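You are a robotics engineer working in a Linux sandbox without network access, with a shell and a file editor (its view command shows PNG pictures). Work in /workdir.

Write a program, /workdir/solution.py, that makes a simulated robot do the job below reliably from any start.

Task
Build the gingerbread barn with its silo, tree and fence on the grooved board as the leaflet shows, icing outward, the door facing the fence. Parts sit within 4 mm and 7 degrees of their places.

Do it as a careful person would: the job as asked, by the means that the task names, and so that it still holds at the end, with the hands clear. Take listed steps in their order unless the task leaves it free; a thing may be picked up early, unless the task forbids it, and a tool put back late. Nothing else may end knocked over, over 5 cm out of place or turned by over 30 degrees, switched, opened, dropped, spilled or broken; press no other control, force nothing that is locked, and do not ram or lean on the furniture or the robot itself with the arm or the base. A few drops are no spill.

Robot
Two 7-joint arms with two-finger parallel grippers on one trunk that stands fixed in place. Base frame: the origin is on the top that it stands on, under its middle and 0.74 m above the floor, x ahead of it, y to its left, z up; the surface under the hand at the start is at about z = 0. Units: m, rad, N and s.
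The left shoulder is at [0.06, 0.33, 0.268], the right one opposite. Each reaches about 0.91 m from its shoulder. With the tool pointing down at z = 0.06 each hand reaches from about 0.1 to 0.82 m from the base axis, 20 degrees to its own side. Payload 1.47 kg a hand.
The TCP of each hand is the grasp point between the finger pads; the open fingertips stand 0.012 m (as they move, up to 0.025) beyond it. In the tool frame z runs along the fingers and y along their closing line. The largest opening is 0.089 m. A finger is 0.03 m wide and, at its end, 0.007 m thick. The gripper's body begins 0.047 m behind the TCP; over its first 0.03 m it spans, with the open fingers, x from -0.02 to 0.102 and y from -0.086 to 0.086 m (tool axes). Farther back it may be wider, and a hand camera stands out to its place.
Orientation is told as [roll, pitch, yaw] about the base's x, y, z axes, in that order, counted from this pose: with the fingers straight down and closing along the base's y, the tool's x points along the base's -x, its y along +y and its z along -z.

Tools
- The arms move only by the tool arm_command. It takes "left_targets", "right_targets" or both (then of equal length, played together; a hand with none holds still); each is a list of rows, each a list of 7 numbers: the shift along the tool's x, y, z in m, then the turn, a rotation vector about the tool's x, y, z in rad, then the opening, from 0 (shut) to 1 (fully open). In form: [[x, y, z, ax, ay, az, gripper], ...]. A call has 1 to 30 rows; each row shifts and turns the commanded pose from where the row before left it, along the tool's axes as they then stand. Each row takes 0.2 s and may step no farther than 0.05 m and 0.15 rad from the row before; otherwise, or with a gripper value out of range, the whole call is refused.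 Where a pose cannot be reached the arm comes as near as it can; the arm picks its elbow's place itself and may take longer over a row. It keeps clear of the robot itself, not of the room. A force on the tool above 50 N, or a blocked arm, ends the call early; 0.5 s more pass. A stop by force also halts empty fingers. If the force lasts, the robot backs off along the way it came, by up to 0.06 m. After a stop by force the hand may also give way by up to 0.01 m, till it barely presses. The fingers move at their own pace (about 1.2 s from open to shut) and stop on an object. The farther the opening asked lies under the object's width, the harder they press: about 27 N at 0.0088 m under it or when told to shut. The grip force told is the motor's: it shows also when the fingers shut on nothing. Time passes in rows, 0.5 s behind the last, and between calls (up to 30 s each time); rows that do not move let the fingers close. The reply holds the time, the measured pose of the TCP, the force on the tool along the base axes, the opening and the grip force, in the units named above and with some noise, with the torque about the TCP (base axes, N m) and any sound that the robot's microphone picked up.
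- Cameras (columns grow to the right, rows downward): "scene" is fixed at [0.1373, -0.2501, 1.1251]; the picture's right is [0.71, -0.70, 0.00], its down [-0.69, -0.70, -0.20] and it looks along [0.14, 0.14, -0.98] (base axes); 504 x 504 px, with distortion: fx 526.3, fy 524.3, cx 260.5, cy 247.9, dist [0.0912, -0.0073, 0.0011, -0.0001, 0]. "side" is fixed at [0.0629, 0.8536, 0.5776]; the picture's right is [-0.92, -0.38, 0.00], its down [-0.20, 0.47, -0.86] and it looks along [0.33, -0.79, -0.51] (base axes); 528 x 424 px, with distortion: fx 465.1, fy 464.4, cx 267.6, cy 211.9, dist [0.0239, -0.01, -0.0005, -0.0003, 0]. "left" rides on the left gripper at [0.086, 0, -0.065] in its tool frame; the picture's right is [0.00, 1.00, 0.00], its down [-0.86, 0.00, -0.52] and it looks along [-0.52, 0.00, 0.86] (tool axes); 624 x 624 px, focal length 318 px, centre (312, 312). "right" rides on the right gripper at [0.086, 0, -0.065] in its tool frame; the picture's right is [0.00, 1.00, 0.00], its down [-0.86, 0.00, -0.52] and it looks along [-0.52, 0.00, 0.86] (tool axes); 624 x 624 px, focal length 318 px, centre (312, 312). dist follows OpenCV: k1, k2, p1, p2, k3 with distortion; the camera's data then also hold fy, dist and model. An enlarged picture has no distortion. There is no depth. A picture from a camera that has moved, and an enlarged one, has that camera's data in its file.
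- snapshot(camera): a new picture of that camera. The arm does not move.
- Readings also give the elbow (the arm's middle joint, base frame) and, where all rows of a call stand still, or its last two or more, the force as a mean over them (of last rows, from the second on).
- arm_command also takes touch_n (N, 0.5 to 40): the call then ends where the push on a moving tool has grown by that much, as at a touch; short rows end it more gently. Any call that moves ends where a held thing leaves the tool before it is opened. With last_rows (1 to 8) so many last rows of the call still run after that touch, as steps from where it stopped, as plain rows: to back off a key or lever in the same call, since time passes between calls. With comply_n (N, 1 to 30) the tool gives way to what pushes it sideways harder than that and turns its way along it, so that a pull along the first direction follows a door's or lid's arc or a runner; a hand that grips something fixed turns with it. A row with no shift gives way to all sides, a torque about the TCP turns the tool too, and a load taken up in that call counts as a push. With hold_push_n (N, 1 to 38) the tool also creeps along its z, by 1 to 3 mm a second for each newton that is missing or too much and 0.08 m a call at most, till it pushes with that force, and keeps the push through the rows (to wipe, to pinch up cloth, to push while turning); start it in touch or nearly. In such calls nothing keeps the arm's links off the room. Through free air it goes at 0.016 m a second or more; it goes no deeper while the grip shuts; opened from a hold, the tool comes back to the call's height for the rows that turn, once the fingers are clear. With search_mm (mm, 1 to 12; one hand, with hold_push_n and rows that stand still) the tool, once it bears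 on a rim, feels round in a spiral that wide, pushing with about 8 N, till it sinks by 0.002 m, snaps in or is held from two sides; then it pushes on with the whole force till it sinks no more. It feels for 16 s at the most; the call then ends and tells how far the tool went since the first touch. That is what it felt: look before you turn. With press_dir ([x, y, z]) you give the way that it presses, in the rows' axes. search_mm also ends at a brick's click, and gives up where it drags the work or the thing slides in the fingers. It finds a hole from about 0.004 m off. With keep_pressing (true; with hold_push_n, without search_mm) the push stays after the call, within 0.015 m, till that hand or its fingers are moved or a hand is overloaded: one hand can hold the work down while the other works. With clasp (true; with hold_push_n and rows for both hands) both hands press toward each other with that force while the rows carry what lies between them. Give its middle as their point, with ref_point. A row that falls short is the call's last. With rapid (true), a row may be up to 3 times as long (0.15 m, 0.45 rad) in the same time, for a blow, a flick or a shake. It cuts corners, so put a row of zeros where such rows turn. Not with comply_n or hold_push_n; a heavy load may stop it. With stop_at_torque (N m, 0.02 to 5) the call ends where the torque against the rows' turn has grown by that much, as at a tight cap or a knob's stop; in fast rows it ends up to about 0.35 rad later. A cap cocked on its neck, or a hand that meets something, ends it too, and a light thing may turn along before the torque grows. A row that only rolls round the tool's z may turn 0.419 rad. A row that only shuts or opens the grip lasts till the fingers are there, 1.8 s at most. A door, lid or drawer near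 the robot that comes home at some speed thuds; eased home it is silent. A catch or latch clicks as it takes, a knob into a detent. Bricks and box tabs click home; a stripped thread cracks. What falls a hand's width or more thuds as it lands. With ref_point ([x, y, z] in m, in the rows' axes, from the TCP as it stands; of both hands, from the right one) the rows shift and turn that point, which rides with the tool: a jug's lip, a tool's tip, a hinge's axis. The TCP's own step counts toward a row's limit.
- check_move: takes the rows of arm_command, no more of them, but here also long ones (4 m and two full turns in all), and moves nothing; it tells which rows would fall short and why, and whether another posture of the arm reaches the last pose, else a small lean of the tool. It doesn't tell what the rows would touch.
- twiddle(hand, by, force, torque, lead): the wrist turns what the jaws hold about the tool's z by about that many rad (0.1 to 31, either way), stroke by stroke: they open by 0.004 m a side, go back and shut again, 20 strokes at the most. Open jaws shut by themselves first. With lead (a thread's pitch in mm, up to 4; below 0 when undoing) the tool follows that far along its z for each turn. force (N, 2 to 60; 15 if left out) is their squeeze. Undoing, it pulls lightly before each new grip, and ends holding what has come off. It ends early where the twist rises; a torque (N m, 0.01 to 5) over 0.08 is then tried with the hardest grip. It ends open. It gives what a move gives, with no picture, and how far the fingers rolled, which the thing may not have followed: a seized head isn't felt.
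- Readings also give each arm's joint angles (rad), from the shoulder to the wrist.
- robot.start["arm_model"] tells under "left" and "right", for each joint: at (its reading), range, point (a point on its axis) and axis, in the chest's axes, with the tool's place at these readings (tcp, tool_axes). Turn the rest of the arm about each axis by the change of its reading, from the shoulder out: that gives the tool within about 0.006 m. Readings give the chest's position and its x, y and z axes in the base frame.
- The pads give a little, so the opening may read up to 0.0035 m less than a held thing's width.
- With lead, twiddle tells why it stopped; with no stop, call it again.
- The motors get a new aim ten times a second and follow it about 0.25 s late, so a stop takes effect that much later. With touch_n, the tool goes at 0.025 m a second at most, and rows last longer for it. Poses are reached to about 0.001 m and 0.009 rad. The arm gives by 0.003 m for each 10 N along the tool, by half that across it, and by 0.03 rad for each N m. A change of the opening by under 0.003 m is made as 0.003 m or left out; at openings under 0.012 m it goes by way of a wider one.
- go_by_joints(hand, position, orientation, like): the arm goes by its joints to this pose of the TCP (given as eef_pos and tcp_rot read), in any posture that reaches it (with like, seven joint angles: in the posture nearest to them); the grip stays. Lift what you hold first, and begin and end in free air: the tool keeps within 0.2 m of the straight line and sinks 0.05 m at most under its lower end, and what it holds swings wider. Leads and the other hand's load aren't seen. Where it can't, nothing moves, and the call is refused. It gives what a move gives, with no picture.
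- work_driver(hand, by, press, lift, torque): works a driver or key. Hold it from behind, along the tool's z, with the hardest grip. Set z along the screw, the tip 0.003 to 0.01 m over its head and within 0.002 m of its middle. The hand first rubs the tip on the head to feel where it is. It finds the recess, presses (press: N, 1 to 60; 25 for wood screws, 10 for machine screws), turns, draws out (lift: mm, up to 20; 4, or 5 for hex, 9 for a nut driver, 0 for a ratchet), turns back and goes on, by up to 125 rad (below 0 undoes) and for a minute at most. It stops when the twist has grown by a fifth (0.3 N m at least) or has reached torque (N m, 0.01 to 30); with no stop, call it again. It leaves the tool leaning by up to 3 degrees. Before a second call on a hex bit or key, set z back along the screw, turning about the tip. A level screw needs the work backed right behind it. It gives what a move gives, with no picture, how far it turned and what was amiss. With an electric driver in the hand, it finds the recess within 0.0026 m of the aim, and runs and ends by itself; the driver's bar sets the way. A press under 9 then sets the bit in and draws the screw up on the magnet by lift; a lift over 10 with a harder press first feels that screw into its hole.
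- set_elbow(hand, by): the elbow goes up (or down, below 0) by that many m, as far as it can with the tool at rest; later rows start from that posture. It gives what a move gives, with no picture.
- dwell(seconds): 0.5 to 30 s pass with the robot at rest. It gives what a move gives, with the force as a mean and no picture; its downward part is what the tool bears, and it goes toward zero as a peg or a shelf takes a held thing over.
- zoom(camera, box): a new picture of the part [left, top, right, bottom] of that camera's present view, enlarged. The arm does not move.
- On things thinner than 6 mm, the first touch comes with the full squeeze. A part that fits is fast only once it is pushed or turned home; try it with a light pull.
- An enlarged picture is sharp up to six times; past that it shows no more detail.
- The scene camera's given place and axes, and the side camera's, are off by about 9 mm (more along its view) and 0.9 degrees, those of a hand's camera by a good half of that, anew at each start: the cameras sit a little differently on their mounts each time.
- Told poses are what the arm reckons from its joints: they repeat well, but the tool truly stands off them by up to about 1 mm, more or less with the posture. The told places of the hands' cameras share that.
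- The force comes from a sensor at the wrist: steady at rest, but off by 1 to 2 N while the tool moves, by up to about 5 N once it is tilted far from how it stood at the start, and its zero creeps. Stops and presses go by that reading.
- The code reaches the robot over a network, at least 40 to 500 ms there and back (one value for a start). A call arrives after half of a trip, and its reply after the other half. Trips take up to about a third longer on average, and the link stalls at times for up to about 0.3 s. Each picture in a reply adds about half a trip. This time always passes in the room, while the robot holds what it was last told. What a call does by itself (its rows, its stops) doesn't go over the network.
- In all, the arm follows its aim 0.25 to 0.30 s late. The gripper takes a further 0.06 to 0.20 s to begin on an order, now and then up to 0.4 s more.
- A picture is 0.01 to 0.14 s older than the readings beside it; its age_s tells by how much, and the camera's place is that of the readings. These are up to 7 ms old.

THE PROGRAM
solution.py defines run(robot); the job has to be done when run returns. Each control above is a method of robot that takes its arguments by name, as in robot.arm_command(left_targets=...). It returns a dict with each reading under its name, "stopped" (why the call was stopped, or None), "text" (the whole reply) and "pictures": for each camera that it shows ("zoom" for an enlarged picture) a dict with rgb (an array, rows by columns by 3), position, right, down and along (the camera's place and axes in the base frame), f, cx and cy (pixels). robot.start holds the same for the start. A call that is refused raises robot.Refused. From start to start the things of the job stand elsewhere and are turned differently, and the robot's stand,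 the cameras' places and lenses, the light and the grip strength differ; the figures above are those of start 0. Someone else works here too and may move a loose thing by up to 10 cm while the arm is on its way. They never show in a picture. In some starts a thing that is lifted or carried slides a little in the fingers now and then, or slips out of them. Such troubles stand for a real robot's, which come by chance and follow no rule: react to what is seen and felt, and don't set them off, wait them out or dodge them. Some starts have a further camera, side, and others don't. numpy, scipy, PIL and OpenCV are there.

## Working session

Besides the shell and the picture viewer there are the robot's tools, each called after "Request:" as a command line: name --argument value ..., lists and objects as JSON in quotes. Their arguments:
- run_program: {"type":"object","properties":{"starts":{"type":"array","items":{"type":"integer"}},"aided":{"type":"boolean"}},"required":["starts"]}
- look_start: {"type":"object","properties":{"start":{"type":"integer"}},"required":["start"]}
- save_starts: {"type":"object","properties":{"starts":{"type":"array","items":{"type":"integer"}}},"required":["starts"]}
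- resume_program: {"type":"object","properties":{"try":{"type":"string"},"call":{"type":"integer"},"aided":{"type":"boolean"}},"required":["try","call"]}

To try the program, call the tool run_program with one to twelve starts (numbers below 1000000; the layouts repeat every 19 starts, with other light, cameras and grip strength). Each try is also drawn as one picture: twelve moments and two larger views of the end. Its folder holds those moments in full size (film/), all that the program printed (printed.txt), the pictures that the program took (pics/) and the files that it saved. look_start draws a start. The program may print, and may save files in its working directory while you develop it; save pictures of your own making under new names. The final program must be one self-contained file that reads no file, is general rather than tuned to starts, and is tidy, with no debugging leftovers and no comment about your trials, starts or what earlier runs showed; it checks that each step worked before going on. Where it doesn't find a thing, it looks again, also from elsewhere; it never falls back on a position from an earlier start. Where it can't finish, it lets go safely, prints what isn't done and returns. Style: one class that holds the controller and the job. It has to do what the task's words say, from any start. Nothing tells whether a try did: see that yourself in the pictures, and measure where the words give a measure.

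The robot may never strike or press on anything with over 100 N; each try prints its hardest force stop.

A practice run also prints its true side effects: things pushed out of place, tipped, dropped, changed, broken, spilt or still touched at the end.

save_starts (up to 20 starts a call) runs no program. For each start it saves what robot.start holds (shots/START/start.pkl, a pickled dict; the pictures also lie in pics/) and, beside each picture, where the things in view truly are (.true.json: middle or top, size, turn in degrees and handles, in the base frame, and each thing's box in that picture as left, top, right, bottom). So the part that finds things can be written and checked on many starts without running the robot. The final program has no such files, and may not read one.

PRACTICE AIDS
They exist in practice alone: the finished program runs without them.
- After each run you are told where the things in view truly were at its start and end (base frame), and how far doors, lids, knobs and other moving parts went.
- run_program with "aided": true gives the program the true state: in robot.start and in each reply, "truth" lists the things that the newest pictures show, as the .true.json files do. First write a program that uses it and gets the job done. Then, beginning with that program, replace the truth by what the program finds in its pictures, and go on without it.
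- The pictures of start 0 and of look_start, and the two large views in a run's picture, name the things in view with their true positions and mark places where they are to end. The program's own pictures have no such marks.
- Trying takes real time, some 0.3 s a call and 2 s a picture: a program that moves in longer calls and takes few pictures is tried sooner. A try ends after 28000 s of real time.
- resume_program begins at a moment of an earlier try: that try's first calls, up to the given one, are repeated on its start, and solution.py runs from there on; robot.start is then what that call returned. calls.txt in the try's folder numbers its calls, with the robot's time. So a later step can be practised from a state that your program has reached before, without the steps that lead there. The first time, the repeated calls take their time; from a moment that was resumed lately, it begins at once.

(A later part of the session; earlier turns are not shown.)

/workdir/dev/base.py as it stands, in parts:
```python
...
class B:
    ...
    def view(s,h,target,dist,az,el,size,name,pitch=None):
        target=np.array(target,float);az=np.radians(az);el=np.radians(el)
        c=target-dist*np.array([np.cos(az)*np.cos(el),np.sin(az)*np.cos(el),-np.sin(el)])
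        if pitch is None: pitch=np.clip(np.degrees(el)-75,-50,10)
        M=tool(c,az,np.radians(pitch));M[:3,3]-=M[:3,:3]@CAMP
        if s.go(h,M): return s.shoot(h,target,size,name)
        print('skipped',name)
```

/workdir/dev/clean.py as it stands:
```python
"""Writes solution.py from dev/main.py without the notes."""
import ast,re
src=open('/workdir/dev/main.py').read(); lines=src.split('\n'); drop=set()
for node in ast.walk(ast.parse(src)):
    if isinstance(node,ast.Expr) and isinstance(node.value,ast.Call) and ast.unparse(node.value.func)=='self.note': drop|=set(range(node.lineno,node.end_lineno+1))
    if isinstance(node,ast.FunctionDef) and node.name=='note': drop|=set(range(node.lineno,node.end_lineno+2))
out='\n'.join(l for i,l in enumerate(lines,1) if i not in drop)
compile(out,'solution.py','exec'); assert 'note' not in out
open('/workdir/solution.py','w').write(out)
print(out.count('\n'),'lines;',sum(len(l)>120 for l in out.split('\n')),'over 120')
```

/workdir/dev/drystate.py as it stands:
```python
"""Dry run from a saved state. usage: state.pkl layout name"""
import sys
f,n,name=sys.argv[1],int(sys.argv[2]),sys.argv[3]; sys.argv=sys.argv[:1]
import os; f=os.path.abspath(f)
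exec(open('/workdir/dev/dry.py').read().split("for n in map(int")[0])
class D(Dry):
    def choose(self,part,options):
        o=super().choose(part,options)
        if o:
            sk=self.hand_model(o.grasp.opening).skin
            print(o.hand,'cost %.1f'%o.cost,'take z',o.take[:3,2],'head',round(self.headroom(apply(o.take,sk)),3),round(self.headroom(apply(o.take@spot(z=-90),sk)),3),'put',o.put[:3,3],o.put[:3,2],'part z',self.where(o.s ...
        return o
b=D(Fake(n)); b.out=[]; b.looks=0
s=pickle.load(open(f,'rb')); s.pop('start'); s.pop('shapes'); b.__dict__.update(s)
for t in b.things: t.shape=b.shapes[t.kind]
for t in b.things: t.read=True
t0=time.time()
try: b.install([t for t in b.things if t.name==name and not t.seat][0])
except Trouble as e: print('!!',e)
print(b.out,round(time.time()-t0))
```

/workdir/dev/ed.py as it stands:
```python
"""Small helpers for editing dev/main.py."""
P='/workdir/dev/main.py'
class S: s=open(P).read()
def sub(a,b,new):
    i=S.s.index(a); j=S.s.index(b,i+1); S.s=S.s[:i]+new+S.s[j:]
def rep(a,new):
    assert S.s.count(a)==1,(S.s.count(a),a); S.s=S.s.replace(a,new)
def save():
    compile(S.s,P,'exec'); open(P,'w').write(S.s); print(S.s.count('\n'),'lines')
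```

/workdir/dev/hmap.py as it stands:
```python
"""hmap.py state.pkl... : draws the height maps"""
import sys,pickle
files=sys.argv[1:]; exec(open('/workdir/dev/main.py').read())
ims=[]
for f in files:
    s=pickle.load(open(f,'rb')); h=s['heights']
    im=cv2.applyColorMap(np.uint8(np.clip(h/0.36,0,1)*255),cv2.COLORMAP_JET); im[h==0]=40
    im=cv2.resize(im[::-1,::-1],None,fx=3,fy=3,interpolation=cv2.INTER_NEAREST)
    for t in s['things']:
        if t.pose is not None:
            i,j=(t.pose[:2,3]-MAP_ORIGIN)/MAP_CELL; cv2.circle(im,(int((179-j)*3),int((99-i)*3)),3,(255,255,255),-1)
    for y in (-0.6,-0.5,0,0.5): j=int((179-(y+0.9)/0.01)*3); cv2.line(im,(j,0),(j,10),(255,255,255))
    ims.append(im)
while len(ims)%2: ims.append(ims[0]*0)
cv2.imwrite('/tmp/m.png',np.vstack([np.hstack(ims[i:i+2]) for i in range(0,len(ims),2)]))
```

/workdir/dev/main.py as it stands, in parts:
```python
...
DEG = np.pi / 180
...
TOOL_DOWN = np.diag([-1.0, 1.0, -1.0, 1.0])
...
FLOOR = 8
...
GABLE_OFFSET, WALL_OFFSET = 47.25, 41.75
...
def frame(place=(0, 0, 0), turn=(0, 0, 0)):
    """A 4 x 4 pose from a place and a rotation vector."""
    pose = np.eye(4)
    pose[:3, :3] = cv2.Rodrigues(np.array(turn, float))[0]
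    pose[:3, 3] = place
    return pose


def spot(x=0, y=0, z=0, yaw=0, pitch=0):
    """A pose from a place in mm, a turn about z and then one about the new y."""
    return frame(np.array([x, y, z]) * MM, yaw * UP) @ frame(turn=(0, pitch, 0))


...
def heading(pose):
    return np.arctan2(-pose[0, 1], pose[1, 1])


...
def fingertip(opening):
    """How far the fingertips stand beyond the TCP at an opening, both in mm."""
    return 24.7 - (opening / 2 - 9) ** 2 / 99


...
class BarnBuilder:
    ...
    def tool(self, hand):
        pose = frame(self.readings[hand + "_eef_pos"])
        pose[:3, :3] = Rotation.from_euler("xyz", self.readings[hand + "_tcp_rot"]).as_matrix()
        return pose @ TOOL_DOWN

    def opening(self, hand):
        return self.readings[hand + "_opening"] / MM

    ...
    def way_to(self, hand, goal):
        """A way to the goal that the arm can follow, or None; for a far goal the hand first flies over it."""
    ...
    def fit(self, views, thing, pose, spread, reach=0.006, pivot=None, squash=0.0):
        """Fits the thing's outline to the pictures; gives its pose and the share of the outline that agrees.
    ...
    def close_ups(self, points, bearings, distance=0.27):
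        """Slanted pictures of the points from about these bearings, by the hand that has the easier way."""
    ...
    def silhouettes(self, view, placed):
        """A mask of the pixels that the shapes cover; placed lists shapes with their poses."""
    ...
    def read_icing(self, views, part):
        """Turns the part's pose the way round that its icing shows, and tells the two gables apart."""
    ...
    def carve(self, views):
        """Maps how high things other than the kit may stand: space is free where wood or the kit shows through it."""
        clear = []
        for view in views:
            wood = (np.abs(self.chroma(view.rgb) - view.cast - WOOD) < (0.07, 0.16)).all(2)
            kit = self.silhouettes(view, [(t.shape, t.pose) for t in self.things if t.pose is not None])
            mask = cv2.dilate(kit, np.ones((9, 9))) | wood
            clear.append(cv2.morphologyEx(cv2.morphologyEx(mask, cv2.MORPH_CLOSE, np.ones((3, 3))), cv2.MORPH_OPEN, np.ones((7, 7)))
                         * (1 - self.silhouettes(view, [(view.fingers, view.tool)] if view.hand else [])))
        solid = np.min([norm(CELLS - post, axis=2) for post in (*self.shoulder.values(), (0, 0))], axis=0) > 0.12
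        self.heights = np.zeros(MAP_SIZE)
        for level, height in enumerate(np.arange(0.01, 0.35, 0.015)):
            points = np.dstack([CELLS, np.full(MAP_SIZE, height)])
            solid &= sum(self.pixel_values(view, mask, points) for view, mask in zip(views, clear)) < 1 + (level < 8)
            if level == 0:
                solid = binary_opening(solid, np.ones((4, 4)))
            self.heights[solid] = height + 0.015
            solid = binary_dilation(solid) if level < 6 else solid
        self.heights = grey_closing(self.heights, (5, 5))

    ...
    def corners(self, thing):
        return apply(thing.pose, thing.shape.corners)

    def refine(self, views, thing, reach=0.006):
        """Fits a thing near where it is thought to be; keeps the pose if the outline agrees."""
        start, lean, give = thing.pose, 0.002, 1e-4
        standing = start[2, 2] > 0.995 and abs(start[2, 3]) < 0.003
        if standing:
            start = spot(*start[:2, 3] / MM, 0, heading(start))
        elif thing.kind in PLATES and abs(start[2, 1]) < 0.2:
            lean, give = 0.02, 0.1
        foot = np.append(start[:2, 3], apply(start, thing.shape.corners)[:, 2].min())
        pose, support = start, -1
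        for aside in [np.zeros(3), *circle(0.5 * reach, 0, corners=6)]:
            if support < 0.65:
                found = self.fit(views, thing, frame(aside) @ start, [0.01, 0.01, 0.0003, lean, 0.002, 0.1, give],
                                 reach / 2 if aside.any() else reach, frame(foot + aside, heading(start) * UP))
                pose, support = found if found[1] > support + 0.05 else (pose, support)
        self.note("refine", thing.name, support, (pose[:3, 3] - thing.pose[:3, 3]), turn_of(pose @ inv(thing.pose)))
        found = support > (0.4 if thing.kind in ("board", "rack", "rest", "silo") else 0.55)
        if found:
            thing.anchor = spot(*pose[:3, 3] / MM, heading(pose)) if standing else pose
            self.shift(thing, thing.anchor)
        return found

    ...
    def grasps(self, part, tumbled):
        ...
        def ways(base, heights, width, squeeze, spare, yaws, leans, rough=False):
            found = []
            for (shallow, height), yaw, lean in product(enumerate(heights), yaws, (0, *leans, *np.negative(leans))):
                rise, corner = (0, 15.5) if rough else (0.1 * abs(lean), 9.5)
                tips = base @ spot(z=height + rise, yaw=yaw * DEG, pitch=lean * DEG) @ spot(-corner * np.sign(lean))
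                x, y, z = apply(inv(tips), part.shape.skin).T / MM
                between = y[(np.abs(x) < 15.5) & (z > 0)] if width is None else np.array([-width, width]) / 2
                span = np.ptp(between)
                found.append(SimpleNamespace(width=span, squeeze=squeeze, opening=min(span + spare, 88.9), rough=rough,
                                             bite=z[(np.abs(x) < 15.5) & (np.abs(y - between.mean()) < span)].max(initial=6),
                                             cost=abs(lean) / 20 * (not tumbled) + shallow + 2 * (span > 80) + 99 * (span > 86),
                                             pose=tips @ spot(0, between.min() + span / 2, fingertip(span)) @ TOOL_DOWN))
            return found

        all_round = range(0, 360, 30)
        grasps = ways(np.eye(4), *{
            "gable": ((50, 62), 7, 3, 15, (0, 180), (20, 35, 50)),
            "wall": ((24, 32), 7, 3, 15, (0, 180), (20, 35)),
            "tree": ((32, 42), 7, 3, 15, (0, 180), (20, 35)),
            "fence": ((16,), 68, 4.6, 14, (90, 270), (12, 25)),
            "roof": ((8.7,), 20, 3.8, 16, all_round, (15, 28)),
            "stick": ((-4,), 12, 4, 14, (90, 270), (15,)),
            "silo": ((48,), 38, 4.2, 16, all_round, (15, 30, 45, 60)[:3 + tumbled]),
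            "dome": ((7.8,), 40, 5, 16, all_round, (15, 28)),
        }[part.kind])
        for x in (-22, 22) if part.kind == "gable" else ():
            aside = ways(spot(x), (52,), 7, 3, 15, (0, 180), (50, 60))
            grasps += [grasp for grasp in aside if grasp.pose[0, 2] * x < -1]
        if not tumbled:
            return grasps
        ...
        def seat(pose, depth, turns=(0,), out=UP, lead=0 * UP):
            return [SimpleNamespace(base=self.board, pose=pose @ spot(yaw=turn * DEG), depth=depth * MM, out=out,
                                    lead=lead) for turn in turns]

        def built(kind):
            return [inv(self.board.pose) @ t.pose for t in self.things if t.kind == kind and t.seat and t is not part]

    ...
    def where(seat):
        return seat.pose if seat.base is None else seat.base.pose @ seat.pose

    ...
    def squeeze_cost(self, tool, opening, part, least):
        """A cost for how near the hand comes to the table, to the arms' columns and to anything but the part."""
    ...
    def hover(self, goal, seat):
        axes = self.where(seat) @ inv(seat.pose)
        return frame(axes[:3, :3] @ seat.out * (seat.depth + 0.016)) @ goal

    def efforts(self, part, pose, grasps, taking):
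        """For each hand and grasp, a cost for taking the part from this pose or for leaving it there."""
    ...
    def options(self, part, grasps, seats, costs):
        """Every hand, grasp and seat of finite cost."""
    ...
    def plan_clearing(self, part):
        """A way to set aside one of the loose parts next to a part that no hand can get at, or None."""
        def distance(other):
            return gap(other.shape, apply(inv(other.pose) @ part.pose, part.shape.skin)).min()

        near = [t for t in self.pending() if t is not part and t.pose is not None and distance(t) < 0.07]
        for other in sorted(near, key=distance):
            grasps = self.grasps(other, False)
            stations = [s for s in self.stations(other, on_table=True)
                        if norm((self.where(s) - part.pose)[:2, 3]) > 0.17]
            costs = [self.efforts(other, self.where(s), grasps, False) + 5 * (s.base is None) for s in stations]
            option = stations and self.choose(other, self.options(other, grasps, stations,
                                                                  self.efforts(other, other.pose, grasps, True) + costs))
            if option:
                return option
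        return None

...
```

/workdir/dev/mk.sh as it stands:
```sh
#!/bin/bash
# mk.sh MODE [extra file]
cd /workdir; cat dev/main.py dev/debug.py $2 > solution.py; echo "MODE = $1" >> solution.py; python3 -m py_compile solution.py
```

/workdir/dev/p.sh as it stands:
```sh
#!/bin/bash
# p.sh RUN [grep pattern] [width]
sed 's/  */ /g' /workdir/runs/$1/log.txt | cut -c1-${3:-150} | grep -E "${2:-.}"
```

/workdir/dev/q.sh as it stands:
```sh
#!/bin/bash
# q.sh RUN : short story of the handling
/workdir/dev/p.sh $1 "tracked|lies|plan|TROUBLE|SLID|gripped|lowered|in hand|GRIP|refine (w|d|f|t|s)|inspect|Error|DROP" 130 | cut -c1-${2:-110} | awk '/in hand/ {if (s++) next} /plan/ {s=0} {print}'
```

```bash
cd /workdir; ls runs/046_start59 | grep -v "^view" | tr '\n' ' '; echo; dev/p.sh 046_start59 "plan|TROUBLE|SLID|lowered (stick|roof)|inspect (roof|stick)" 130 | cut -c1-110 | head -60
```

```text
calls.txt film film.png log.txt pics printed.txt solution.py state0111_window_gable.pkl state0210_door_gable.pkl state0243_wall.pkl state0412_wall.pkl state0475_roof.pkl state0502_roof.pkl state0543_stick.pkl state0628_survey.pkl state0676_stick.pkl state0727_survey.pkl state0775_stick.pkl state0824_survey.pkl state0872_stick.pkl state0923_survey.pkl state0971_stick.pkl state1022_survey.pkl state1070_stick.pkl state1119_survey.pkl state1167_stick.pkl state1216_survey.pkl state1286_stick.pkl state1340_survey.pkl state1410_stick.pkl state1462_survey.pkl state1510_stick.pkl 
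[145 t=273.7] plan window gable right 12 27.46 0
[178 t=333.9] plan window gable right 2 25.33 50
[219 t=417.8] plan door gable left 0 3.482 20
[250 t=475.1] plan wall right 0 6.466 40
[291 t=543.6] plan wall right 0 6.951 20
[335 t=621.6] plan wall right 0 8.307 40
[388 t=724.6] plan wall right 0 8.951 20
[431 t=807.9] plan wall right 2 5.82 40
[483 t=912.0] plan roof right 0 1.858 0
[495 t=932.3] SLID roof 7
[498 t=942.6] lowered roof 0 True 0.7829 [0. 0. 0.] [-0.12 -0.7 0.78]
[502 t=947.6] inspect roof 1 [-0.02 -0.36 0.09] [10.88 0.2 -0.18]
[508 t=959.3] plan roof right 0 4.85 28
[523 t=991.4] lowered roof 0 True 0.7126 [0. 0. 0.] [-0.61 -0.11 0.71]
[527 t=996.2] inspect roof 0.9911 [0.15 0.18 0.17] [ 3.58 0.25 -4.73]
[543 t=1030.0] inspect roof 0.883 [ 0.3 -0.08 0.55] [ 5. 1.54 -2.47]
[543 t=1030.0] inspect roof 0.698 [-0.06 -0.11 0.65] [ 1.96 -4.56 -4.59]
[559 t=1057.0] plan stick left 0 12.18 0
[577 t=1091.5] lowered stick 0 True 0.2118 [0. 0. 0.] [-0.15 0.43 0.21]
[596 t=1125.6] plan fence left 0 2.586 0
[628 t=1180.4] TROUBLE no hand can take the stick to its place
[676 t=1274.7] inspect roof 0.9372 [ 0.33 -0.07 0.79] [ 4.4 2.07 -3.12]
[676 t=1274.7] inspect roof 0.7148 [-0.02 0.03 0.51] [ 2.69 -4.98 -4.93]
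[692 t=1303.2] plan stick left 0 12.09 0
[710 t=1337.7] lowered stick 0 True 0.1596 [0. 0. 0.] [ 0.38 -0.04 0.16]
[727 t=1365.4] TROUBLE no hand can take the stick to its place
[775 t=1456.8] inspect roof 0.9479 [0.2 0.13 0.84] [ 2.28 1.71 -4.96]
[775 t=1456.8] inspect roof 0.7656 [-0.07 0.12 0.6 ] [ 1.27 -6.4 -5.04]
[791 t=1485.3] plan stick left 0 12.07 0
[807 t=1517.1] lowered stick 0 True 0.2409 [0. 0. 0.] [-0.35 -0.17 0.24]
[824 t=1544.7] TROUBLE no hand can take the stick to its place
[872 t=1639.8] inspect roof 0.9421 [ 0.36 -0.22 0.78] [ 5.92 1.54 -2.18]
[872 t=1639.8] inspect roof 0.7276 [-0.04 -0.18 0.28] [ 5.52 -5.72 -7.41]
[888 t=1668.4] plan stick left 0 12.11 0
[906 t=1703.0] lowered stick 0 True 0.3755 [0. 0. 0.] [ 0.48 -0.49 0.38]
[923 t=1730.8] TROUBLE no hand can take the stick to its place
[971 t=1826.0] inspect roof 0.9162 [ 0.27 -0.08 0.74] [ 4.58 1.97 -2.97]
[971 t=1826.0] inspect roof 0.7393 [0. 0.02 0.61] [ 1.4 -4.99 -4.63]
[987 t=1854.6] plan stick left 0 12.09 0
[1005 t=1889.0] lowered stick 0 True 0.1505 [0. 0. 0.] [-0.2 0.52 0.15]
[1022 t=1916.6] TROUBLE no hand can take the stick to its place
[1070 t=2011.5] inspect roof 0.9424 [ 0.34 -0.1 0.82] [ 3.1 2.72 -3.89]
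[1070 t=2011.5] inspect roof 0.7121 [ 0.05 -0.03 0.46] [ 2.41 -4.78 -4.09]
[1086 t=2036.7] plan stick left 0 12.1 0
[1102 t=2068.7] lowered stick 0 True 0.2828 [0. 0. 0.] [-0.28 -0.23 0.28]
[1119 t=2093.2] TROUBLE no hand can take the stick to its place
[1167 t=2185.6] inspect roof 0.8743 [0.3 0.02 0.65] [ 4.14 3.18 -2.8 ]
[1167 t=2185.6] inspect roof 0.6953 [-0.05 -0. 0.72] [ 1.42 -5.13 -4.4 ]
[1183 t=2214.3] plan stick left 0 12.07 0
[1199 t=2246.9] lowered stick 0 True 0.3202 [0. 0. 0.] [ 0.25 -0.09 0.32]
[1216 t=2274.7] TROUBLE no hand can take the stick to its place
[1264 t=2368.9] inspect roof 0.8632 [ 0.35 -0.03 0.62] [ 5.61 2.65 -1.65]
[1264 t=2368.9] inspect roof 0.6703 [ 0.01 -0.03 0.79] [ 1.18 -6.36 -4.55]
[1305 t=2447.8] plan stick left 0 12.09 0
[1323 t=2482.1] lowered stick 0 True 0.3438 [0. 0. 0.] [ 0.56 -0.42 0.34]
[1340 t=2507.0] TROUBLE no hand can take the stick to its place
[1388 t=2602.2] inspect roof 0.9476 [ 0.29 -0.19 0.77] [ 4.99 2.17 -2.23]
[1388 t=2602.2] inspect roof 0.7188 [-0. -0.09 0.46] [ 3.54 -5.69 -4.52]
[1429 t=2682.4] plan stick left 0 12.1 0
[1445 t=2715.6] lowered stick 0 True -0.176 [0. 0. 0.] [ 0.28 0.7 -0.18]
```

```bash
cd /workdir; dev/p.sh 046_start59 "." 260 | awk -F'[][ ]+' '{n=($2==""?$3:$2)} n+0>=543 && n+0<=560' | grep check_move | cut -c1-250 | head -8; python3 dev/hmap.py runs/046_start59/state0111_window_gable.pkl runs/046_start59/state0543_stick.pkl; ls runs/046_start59/film; cat dev/kin2.txt
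```

```text
 [547 check_move] left hand would fall short: row 17, 18, 19, 20, 21 (row 17: the arm would meet the other arm; short by 0.004 m and 0.017 rad; no clear posture reaches the last pose from here; it does with the tool turned by [-0.524, -0.017, 0.0] 
 [550 check_move] left hand would fall short: row 18, 19, 20, 21 (row 18: the arm would meet the other arm; short by 0.021 m and 0.087 rad; no clear posture reaches the last pose from here; it does with the tool turned by [-0.524, -0.017, 0.0] rad 
 [553 check_move] left hand would fall short: row 19, 20, 21 (row 19: the arm would meet the other arm; short by 0.039 m and 0.175 rad; no clear posture reaches the last pose from here; it does with the tool turned by [-0.192, 0.175, 0.052] rad abo
 [556 check_move] left hand would fall short: row 19, 20, 21 (row 19: the arm would meet the other arm; short by 0.044 m and 0.192 rad; no clear posture reaches the last pose from here; it does with the tool turned by [-0.192, 0.175, 0.052] rad abo
00_0s.png
01_57s.png
02_151s.png
03_250s.png
04_392s.png
05_750s.png
06_924s.png
07_1266s.png
08_1571s.png
09_1934s.png
10_2643s.png
11_2922s.png
    def linkage(self, hand, angles):
        """The tool's pose at these joint angles, with a point on each joint's axis and the axes."""
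        model = self.robot.start["arm_model"][hand]
        pose, points, axes = frame(self.robot.start["chest position"]), [], []
        for point, axis, turn in zip(np.array(model["point"]), np.array(model["axis"]), angles - model["at"]):
            points.append(apply(pose, point))
            axes.append(pose[:3, :3] @ axis)
            link = frame(turn=turn * axis)
            link[:3, 3] = point - link[:3, :3] @ point
            pose = pose @ link
        tool = frame(model["tcp"])
        tool[:3, :3] = np.transpose(model["tool_axes"])
        return pose @ tool, np.array(points), np.array(axes)

    def joints_for(self, hand, pose, angles):
        """Joint angles near the given ones that reach the pose well inside their ranges, or None."""
        low, high = np.transpose(self.robot.start["arm_model"][hand]["range"]) + [[0.06], [-0.06]]
        for _ in range(40):
            tool, points, axes = self.linkage(hand, angles)
            miss = np.r_[pose[:3, 3] - tool[:3, 3], 0.3 * turn_of(pose @ inv(tool))]
            if norm(miss) < 0.001:
                return angles
            levers = np.c_[np.cross(axes, tool[:3, 3] - points), 0.3 * axes].T
            for _ in range(2):
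                step = levers.T @ np.linalg.solve(levers @ levers.T + 5e-4 * np.eye(6), miss)
                levers = levers * ~((angles <= low) & (step < 0) | (angles >= high) & (step > 0))
            angles = np.clip(angles + step / max(1, 2 * np.abs(step).max()), low, high)
        return None
```

View /workdir/runs/046_start59/film.png

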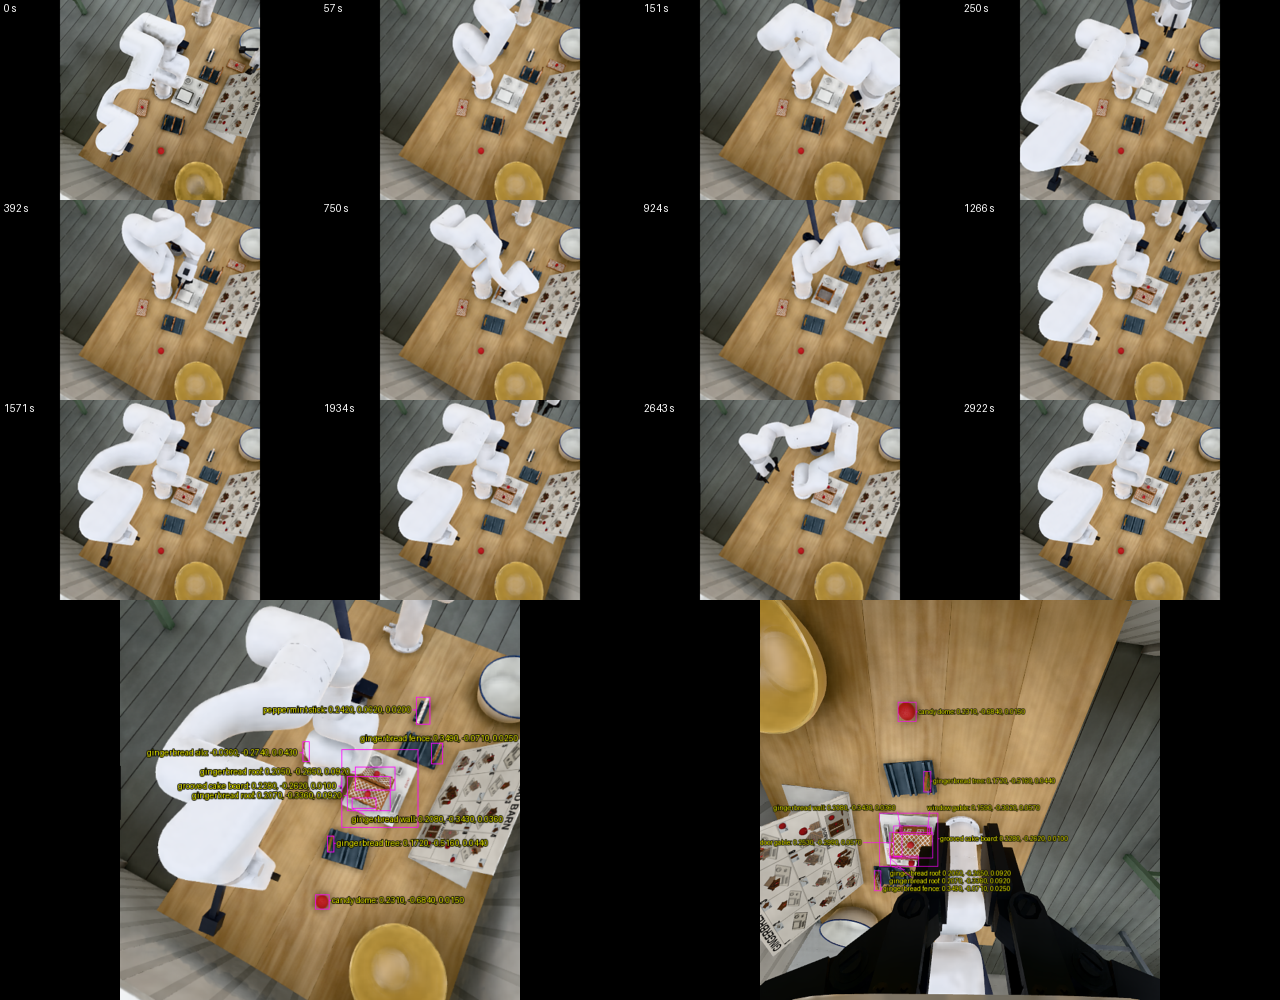

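View /tmp/m.png

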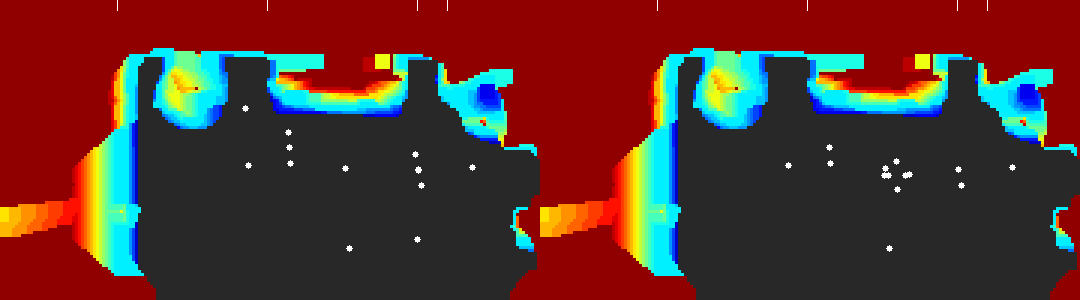

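```bash
cd /workdir; python3 - <<'E'
import sys; sys.path.insert(0,'dev')
from ed import *
rep('''"stick": ((-4,), 12, 4, 14, (90, 270), (15,)),''','''"stick": ((-4,), 12, 4, 14, (90, 270), (15, 30)),''')
save()
E
dev/q.sh 046_start59 120 | awk -F'[][ ]+' '$2+0>=145 && $2+0<=460' | cut -d' ' -f1,3- | cut -c1-100; sed -n 545,548p runs/046_start59/calls.txt
```

```text
1577 lines
[145 plan window gable right 12 27.46 0
[152 refine window gable 0.9846 [ 0.29 -0.18 0.14] [ 0.67 -1.67 1.27]
[156 gripped window gable 6.7 7.9
[162 in hand window gable 0.8191 [ 0. -0.13 -0. ] [-0.7 0. 2.53]
[165 lowered window gable 0 True -0.8828 [-0. -0. 0.] [-0.53 -0.7 -0.88]
[178 plan window gable right 2 25.33 50
[186 refine window gable 0.9431 [ 0.17 -1.11 -0.87] [-0.27 1.46 -3.44]
[190 gripped window gable 5.9 23.1
[194 gripped window gable 6.3 5.3
[200 in hand window gable 0.8819 [-0. -0.02 -0. ] [-0.1 -0. 0.62]
[203 lowered window gable 0 True 9.899 [0. 0. 0.] [0.16 0.16 9.9 ]
[206 lowered window gable 1 True -0.3051 [-0.04 1.1 0.01] [-0.65 1.12 -0.31]
[210 inspect window gable 1 [ 0.08 0.95 -0.05] [2.4 0.17 2.77]
[219 plan door gable left 0 3.482 20
[226 refine door gable 1 [-0.54 0.35 0.22] [-0.41 -4.46 0.88]
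[230 gripped door gable 6.7 7.4
[236 in hand door gable 0.8944 [ 0. -0.7 -0. ] [ 2.3 -0. 1.47]
[239 lowered door gable 0 True 0.3712 [0. 0. 0.] [-0.28 -0.05 0.37]
[243 inspect door gable 0.984 [0.53 0.59 0.19] [ 4.2 0.21 -2.88]
[250 plan wall right 0 6.466 40
[257 refine wall 0.9095 [-0.25 -0.55 0.2 ] [-0.15 0.84 -0.49]
[261 gripped wall 5.9 24.8
[265 gripped wall 6.3 5.7
[270 in hand wall 0.8182 [ 0. -0.18 0. ] [0.57 0. 0.61]
[273 lowered wall 0 True 65.22 [0. 0. 0.] [ 0.12 -0.01 65.22]
[284 lowered wall 0 True 4.482 [-0. -0. 0.] [ 0.34 -0.35 4.48]
[291 plan wall right 0 6.951 20
[298 refine wall 0.9835 [-0.56 0.81 0.11] [-1.23 4.46 -2.92]
[302 gripped wall 5.9 26.6
[306 gripped wall 6.3 5.4
[311 in hand wall 0.9041 [-0. -0.09 0. ] [-0.31 -0. 1.43]
[316 lowered wall 0 True 63.55 [0. 0. 0.] [-0.23 -0.54 63.55]
[319 lowered wall 1 True 18.04 [ 1.1 0.04 -0. ] [ 1.66 0.47 18.04]
[328 lowered wall 0 True 1.025 [-0. -0. 0.] [-0.1 0.2 1.02]
[335 plan wall right 0 8.307 40
[342 refine wall 0.8912 [-0.24 0.11 -0.24] [-0.79 2.89 1.34]
[346 gripped wall 6.3 5.6
[351 in hand wall 0.7179 [ 0. -0.13 0. ] [0.4 0. 0.32]
[354 lowered wall 0 True 65.28 [0. 0. 0.] [ 0.08 0.21 65.28]
[357 lowered wall 1 True 64.68 [ 1.1 0.04 -0. ] [ 1.68 0.52 64.68]
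[360 lowered wall 2 True 64.98 [-1.1 -0.04 0. ] [-0.88 -0.4 64.98]
[364 lowered wall 3 True 5.983 [ 2.2 0.08 -0. ] [ 2.53 -0.19 5.98]
[368 lowered wall 4 True 5.482 [2.16 0.98 0. ] [2.41 0.12 5.48]
[372 lowered wall 5 True 14.89 [ 2.23 -0.81 -0.01] [ 2.22 -1.16 14.89]
[381 lowered wall 0 True 2.783 [-0. -0. 0.] [-0.02 -0.19 2.78]
[388 plan wall right 0 8.951 20
[395 refine wall 1 [-0.71 -0.09 0.05] [-0.94 3.01 2.5 ]
[399 gripped wall 6.3 5.9
[404 in hand wall 0.9014 [-0. -0.16 -0. ] [ 0.71 -0. 0.94]
[408 lowered wall 0 True 0.8481 [0. 0. 0.] [-0.12 0.05 0.85]
[412 inspect wall 1 [ 0. 0.1 -0. ] [-2.21 -0.01 -1.13]
[431 plan wall right 2 5.82 40
[438 refine wall 0.9283 [-0.14 0.45 0.49] [-0.01 -3.09 5.11]
[442 gripped wall 5.9 24.9
[446 gripped wall 5.9 5.4
[451 in hand wall 0.8769 [0. 0.03 0. ] [-0.92 0. 0.68]
[457 lowered wall 0 True 0.3113 [0. 0. 0.] [-0.17 -0.11 0.31]
545 1035.0 s arm_command
546 1038.0 s go_by_joints
547 1038.3 s check_move
548 1038.5 s check_move
```

```bash
cd /workdir; cat > /tmp/x.py <<'E'
RESUME="/workdir/runs/046_start59/state0543_stick.pkl"
SETBACKS=3
E
dev/mk.sh Resumed /tmp/x.py; for r in runs/046_start*; do echo -n "${r: -2}: "; grep "lowered" $r/log.txt | awk '{c[$4]++} END {for (k in c) printf "%s %d ", k, c[k]}'; echo; done; dev/p.sh 046_start44 "TROUBLE|plan" 120 | grep -B1 TROUBLE; dev/p.sh 046_start44 "." 260 | grep -B3 TROUBLE | cut -c1-250
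```

```text
43: window 3 fence 3 silo 1 tree 1 wall 2 dome 1 roof 3 stick 1 door 1 
44: window 1 fence 3 silo 1 tree 2 wall 2 dome 1 roof 2 stick 1 door 5 
45: window 2 fence 1 silo 2 tree 1 wall 4 dome 1 roof 2 stick 1 door 3 
46: window 1 fence 1 silo 1 tree 3 wall 4 dome 1 roof 2 stick 1 door 1 
47: window 1 fence 3 silo 1 tree 1 wall 3 dome 1 roof 2 stick 1 door 1 
52: window 2 fence 2 silo 1 tree 1 wall 3 dome 1 roof 2 stick 1 door 1 
54: window 3 fence 1 silo 1 tree 5 wall 2 dome 1 roof 2 stick 1 door 1 
59: window 3 fence 1 wall 14 roof 2 stick 10 door 1 
[440 t=891.7] plan dome right 0 14.17 0
[461 t=930.1] TROUBLE the right hand did not arrive (out of reach)
[457 t=924.2] lowered dome 0 True 0.002663 [0. 0. 0.] [-0.5 0.19 0. ]
 [460 arm_command] right hand out of reach, approached as far as the arm can: row 6 (row 6: the arm would meet the other arm; short by 0.012 m and 0.0 rad)
 [461 arm_command] right hand out of reach, approached as far as the arm can: row 1 (row 1: the arm would meet the other arm; short by 0.012 m and 0.0 rad)
[461 t=930.1] TROUBLE the right hand did not arrive (out of reach)
```

Request:
resume_program --try "046_start59" --call 543

```text
start 59: the program ran to its end; ended at 1553 s after 263 calls; force stops 0; side effects: none; picture: runs/047_start59/film.png
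truly, at the start (base frame, m): grooved cake board middle [0.228, -0.262, 0.01], turned 92.0 degrees; door gable middle [0.35, -0.072, 0.055], turned -87.0 degrees; window gable middle [0.275, -0.496, 0.055], turned -79.0 degrees; gingerbread wall middle [0.298, -0.075, 0.034], turned -87.0 degrees; gingerbread roof middle [0.428, 0.073, 0.012], turned -89.0 degrees; gingerbread wall middle [0.224, -0.506, 0.034], turned -79.0 degrees; gingerbread roof middle [-0.007, -0.501, 0.012], turned -162.0 degrees; peppermint stick middle [0.241, 0.062, 0.02], turned -177.0 degrees; gingerbread silo middle [-0.036, -0.274, 0.043], turned -50.0 degrees; candy dome middle [0.231, -0.684, 0.015], turned 15.0 degrees; gingerbread tree middle [0.172, -0.516, 0.044], turned -79.0 degrees; gingerbread fence middle [0.246, -0.077, 0.025], turned -87.0 degrees; gingerbread leaflet middle [0.508, -0.23, 0.133], turned -91.0 degrees; biscuit rest middle [0.298, -0.075, 0.009], turned -87.0 degrees; candy rest middle [0.241, 0.062, 0.01], turned -87.0 degrees; biscuit rest middle [0.224, -0.506, 0.009], turned -79.0 degrees
truly, at the end (base frame, m): grooved cake board middle [0.228, -0.262, 0.01], turned 92.0 degrees; door gable middle [0.253, -0.299, 0.057], turned 92.0 degrees; window gable middle [0.159, -0.302, 0.057], turned -88.0 degrees; gingerbread wall middle [0.205, -0.26, 0.036], turned -178.0 degrees; gingerbread roof middle [0.205, -0.265, 0.092], turned -88.0 degrees; gingerbread wall middle [0.208, -0.343, 0.036], turned 2.0 degrees; gingerbread roof middle [0.208, -0.336, 0.092], turned -88.0 degrees; peppermint stick middle [0.206, -0.3, 0.113], turned -88.0 degrees; gingerbread silo middle [0.18, -0.19, 0.051], turned -160.0 degrees; candy dome middle [0.179,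 -0.19, 0.102], turned 139.0 degrees; gingerbread tree middle [0.265, -0.184, 0.046], turned 92.0 degrees; gingerbread fence middle [0.301, -0.297, 0.027], turned -88.0 degrees
The barn is built.
seated 11 hops 9 slides [('fence', '5')]
```

```bash
cd /workdir; awk 'length>120 {print NR": "$0}' dev/main.py | grep -v "self.note"
```

```text
45: KIT = ("board", "rack", "rack", "rest", "stick", "gable", "gable", "wall", "wall", "tree", "fence", "dome", "roof", "roof",
418:         """Goes by the joints to a high post, with the hand tucked in where it passes the mast; tells whether it could."""
591:         merit = crest * np.sqrt(slope * drop) * np.exp(-0.5 * (steps[3:-3] / np.maximum(reach * scale, 2)[:, None]) ** 2)
793:             candidates = [(pose @ spot(yaw=turn), None) for pose in poses for turn in (0, np.pi)[:1 + (thing is self.board)]]
862:             choices.append((round(merit + 1e-3 * (part.pose @ flip)[2, 2], 6), name, part.pose @ flip, seen[colour][inside].sum()))
874:             clear.append(cv2.morphologyEx(cv2.morphologyEx(mask, cv2.MORPH_CLOSE, np.ones((3, 3))), cv2.MORPH_OPEN, np.ones((7, 7)))
929:         pose, support = self.fit([view], base, base.pose, [0.001, 0.001] + [1e-5] * 3 + [0.003, 1e-4], 0.002, frame(place))
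946:                                              bite=z[(np.abs(x) < 15.5) & (np.abs(y - between.mean()) < span)].max(initial=6),
947:                                              cost=abs(lean) / 20 * (not tumbled) + shallow + 2 * (span > 80) + 99 * (span > 86),
948:                                              pose=tips @ spot(0, between.min() + span / 2, fingertip(span)) @ TOOL_DOWN))
994:             return seat(spot(x, y + side * (GABLE_OFFSET + 0.1), FLOOR, (1 + side) * 90 * DEG), 62 if built("wall") else 12)
1010:             return [s for side in free for s in seat(spot(x + side * WALL_OFFSET, ridge[1], FLOOR, side * 90 * DEG), 62)]
1101:                 efforts[:, i] += self.squeeze_cost(tool, min(grasp.width + 8, 88.9), part, -0.004 * (part.kind == "stick"))
1171:                                                                   self.efforts(other, other.pose, grasps, True) + costs))
1224:         part.held, part.taken, part.down, part.slide, part.grasp = held, held, -self.tool(hand)[2, :3] * (1, 0, 1), 0, grasp
1235:         squash = 0 if by_faces or part.kind in ("stick", "dome") else min((self.opening(hand) + 0.3) / part.grasp.width - 1, 0)
1351:             if cost < 50 and part.refusals < 2 and self.way_to(hand, self.hover(self.where(station) @ inv(part.held), station)):
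1421:                 self.read_icing(self.close_ups(self.corners(part), heading(part.pose) + np.array([90, -90]) * DEG), part)
```

```bash
cd /workdir; python3 - <<'E'
import sys; sys.path.insert(0,'dev')
from ed import *
rep('''"fence", "dome", "roof", "roof",
       "silo")''','''"fence", "dome",
       "roof", "roof", "silo")''')
rep("Goes by the joints to a high post, with the hand tucked in where it passes the mast; tells whether it could.","Goes by the joints to a high post, tucked in where it passes the mast; tells whether it could.")
rep("""        merit = crest * np.sqrt(slope * drop) * np.exp(-0.5 * (steps[3:-3] / np.maximum(reach * scale, 2)[:, None]) ** 2)
""","""        nearness = np.exp(-0.5 * (steps[3:-3] / np.maximum(reach * scale, 2)[:, None]) ** 2)
        merit = crest * np.sqrt(slope * drop) * nearness
""")
rep("""            candidates = [(pose @ spot(yaw=turn), None) for pose in poses for turn in (0, np.pi)[:1 + (thing is self.board)]]
""","""            turns = (0, np.pi) if thing is self.board else (0,)
            candidates = [(pose @ spot(yaw=turn), None) for pose in poses for turn in turns]
""")
rep("""            choices.append((round(merit + 1e-3 * (part.pose @ flip)[2, 2], 6), name, part.pose @ flip, seen[colour][inside].sum()))
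""","""            pose = part.pose @ flip
            choices.append((round(merit + 1e-3 * pose[2, 2], 6), name, pose, seen[colour][inside].sum()))
""")
rep("""            mask = cv2.dilate(kit, np.ones((9, 9))) | wood
            clear.append(cv2.morphologyEx(cv2.morphologyEx(mask, cv2.MORPH_CLOSE, np.ones((3, 3))), cv2.MORPH_OPEN, np.ones((7, 7)))
                         * (1 - self.silhouettes(view, [(view.fingers, view.tool)] if view.hand else [])))
""","""            mask = cv2.morphologyEx(cv2.dilate(kit, np.ones((9, 9))) | wood, cv2.MORPH_CLOSE, np.ones((3, 3)))
            fingers = self.silhouettes(view, [(view.fingers, view.tool)] if view.hand else [])
            clear.append(cv2.morphologyEx(mask, cv2.MORPH_OPEN, np.ones((7, 7))) * (1 - fingers))
""")
rep("""        pose, support = self.fit([view], base, base.pose, [0.001, 0.001] + [1e-5] * 3 + [0.003, 1e-4], 0.002, frame(place))
""","""        spread = [0.001, 0.001, 1e-5, 1e-5, 1e-5, 0.003, 1e-4]
        pose, support = self.fit([view], base, base.pose, spread, 0.002, frame(place))
""")
sub("                found.append(SimpleNamespace(width=span,","            return found","""                found.append(SimpleNamespace(
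                    pose=tips @ spot(0, between.min() + span / 2, fingertip(span)) @ TOOL_DOWN,
                    width=span, squeeze=squeeze, opening=min(span + spare, 88.9), rough=rough,
                    bite=z[(np.abs(x) < 15.5) & (np.abs(y - between.mean()) < span)].max(initial=6),
                    cost=abs(lean) / 20 * (not tumbled) + shallow + 2 * (span > 80) + 99 * (span > 86)))
""")
rep("""            return seat(spot(x, y + side * (GABLE_OFFSET + 0.1), FLOOR, (1 + side) * 90 * DEG), 62 if built("wall") else 12)
""","""            pose = spot(x, y + side * (GABLE_OFFSET + 0.1), FLOOR, (1 + side) * 90 * DEG)
            return seat(pose, 62 if built("wall") else 12)
""")
rep("""            return [s for side in free for s in seat(spot(x + side * WALL_OFFSET, ridge[1], FLOOR, side * 90 * DEG), 62)]
""","""            return [seat(spot(x + side * WALL_OFFSET, ridge[1], FLOOR, side * 90 * DEG), 62)[0] for side in free]
""")
rep("""                efforts[:, i] += self.squeeze_cost(tool, min(grasp.width + 8, 88.9), part, -0.004 * (part.kind == "stick"))
""","""                least = -0.004 if part.kind == "stick" else 0
                efforts[:, i] += self.squeeze_cost(tool, min(grasp.width + 8, 88.9), part, least)
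""")
rep("""            costs = [self.efforts(other, self.where(s), grasps, False) + 5 * (s.base is None) for s in stations]
            option = stations and self.choose(other, self.options(other, grasps, stations,
                                                                  self.efforts(other, other.pose, grasps, True) + costs))
""","""            here = self.efforts(other, other.pose, grasps, True)
            costs = [here + self.efforts(other, self.where(s), grasps, False) + 5 * (s.base is None) for s in stations]
            option = self.choose(other, self.options(other, grasps, stations, np.array(costs)))
""")
rep("""        part.held, part.taken, part.down, part.slide, part.grasp = held, held, -self.tool(hand)[2, :3] * (1, 0, 1), 0, grasp
""","""        part.held, part.taken, part.grasp = held, held, grasp
        part.down, part.slide = -self.tool(hand)[2, :3] * (1, 0, 1), 0
""")
rep("""        squash = 0 if by_faces or part.kind in ("stick", "dome") else min((self.opening(hand) + 0.3) / part.grasp.width - 1, 0)
""","""        stiff = by_faces or part.kind in ("stick", "dome")
        squash = 0 if stiff else min((self.opening(hand) + 0.3) / part.grasp.width - 1, 0)
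""")
rep("""            if cost < 50 and part.refusals < 2 and self.way_to(hand, self.hover(self.where(station) @ inv(part.held), station)):
""","""            hover = self.hover(self.where(station) @ inv(part.held), station)
            if cost < 50 and part.refusals < 2 and self.way_to(hand, hover):
""")
rep("""                self.read_icing(self.close_ups(self.corners(part), heading(part.pose) + np.array([90, -90]) * DEG), part)
""","""                faces = heading(part.pose) + np.array([90, -90]) * DEG
                self.read_icing(self.close_ups(self.corners(part), faces), part)
""")
save()
E
python3 dev/clean.py; python3 dev/dry.py 0 2 6 11 2>&1 | cut -c1-220; python3 dev/drystate.py runs/043_start5/state0371_window_gable.pkl 5 "window gable" | tail -1; dev/mk.sh Debug
```

```text
1588 lines
1565 lines; 0 over 120
0 cal6 cal6 wind:r/0.4 door:l/0.1 wall:l/0.3 wall:l/1.3@20 roof:r/3.3@28 roof:r/3.7@28 stic:l/2.9 silo:r/0.0 dome:r/2.3 fenc:l/4.0@12 tree:l/2.4 (64 checks, 5s)
2 cal4 cal6 wind:l/10.8@50 door:l/3.5@20 wall:l/3.4 wall:r/6.5@40 roof:r/2.1 roof:r/4.6@28 stic:r/7.0@30 silo:r2/9.6@45 dome:r/4.4@15 fenc:r/3.8@12 tree:r/4.4@20 (66 checks, 5s)
6 cal6 cal6 wind:r/0.1 door:l/0.4 wall:l32/5.5@40 wall:r/1.4@20 roof:l/2.1 roof:r/5.1@28 stic:l/2.9 silo:r/1.5@15 dome:r/3.8@15 fenc:l/5.6@25 tree:r/2.6 (78 checks, 5s)
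11 cal6 cal6 wind:l/0.5 door:l/4.1@20 wall:l/5.0@40 wall:l/1.2@20 roof:l/2.2 roof:l/5.9@28 stic:l/4.4 silo:l/0.0 dome:l/2.2 fenc:l/13.7@25 fenc:r/4.1 tree:l/2.0 (66 checks, 6s)
[-2.88 -0.53 -0.    1.38 -0.    1.67 -2.7 ] [ 1.5  -0.04  0.    1.95  0.    1.83  2.78] [-0.14 -0.23 -0.    1.62  0.    1.74 -0.11]
['wall:l/6.2@20', 'wind:r/11.9', 'wind:l/2.7'] 4
```

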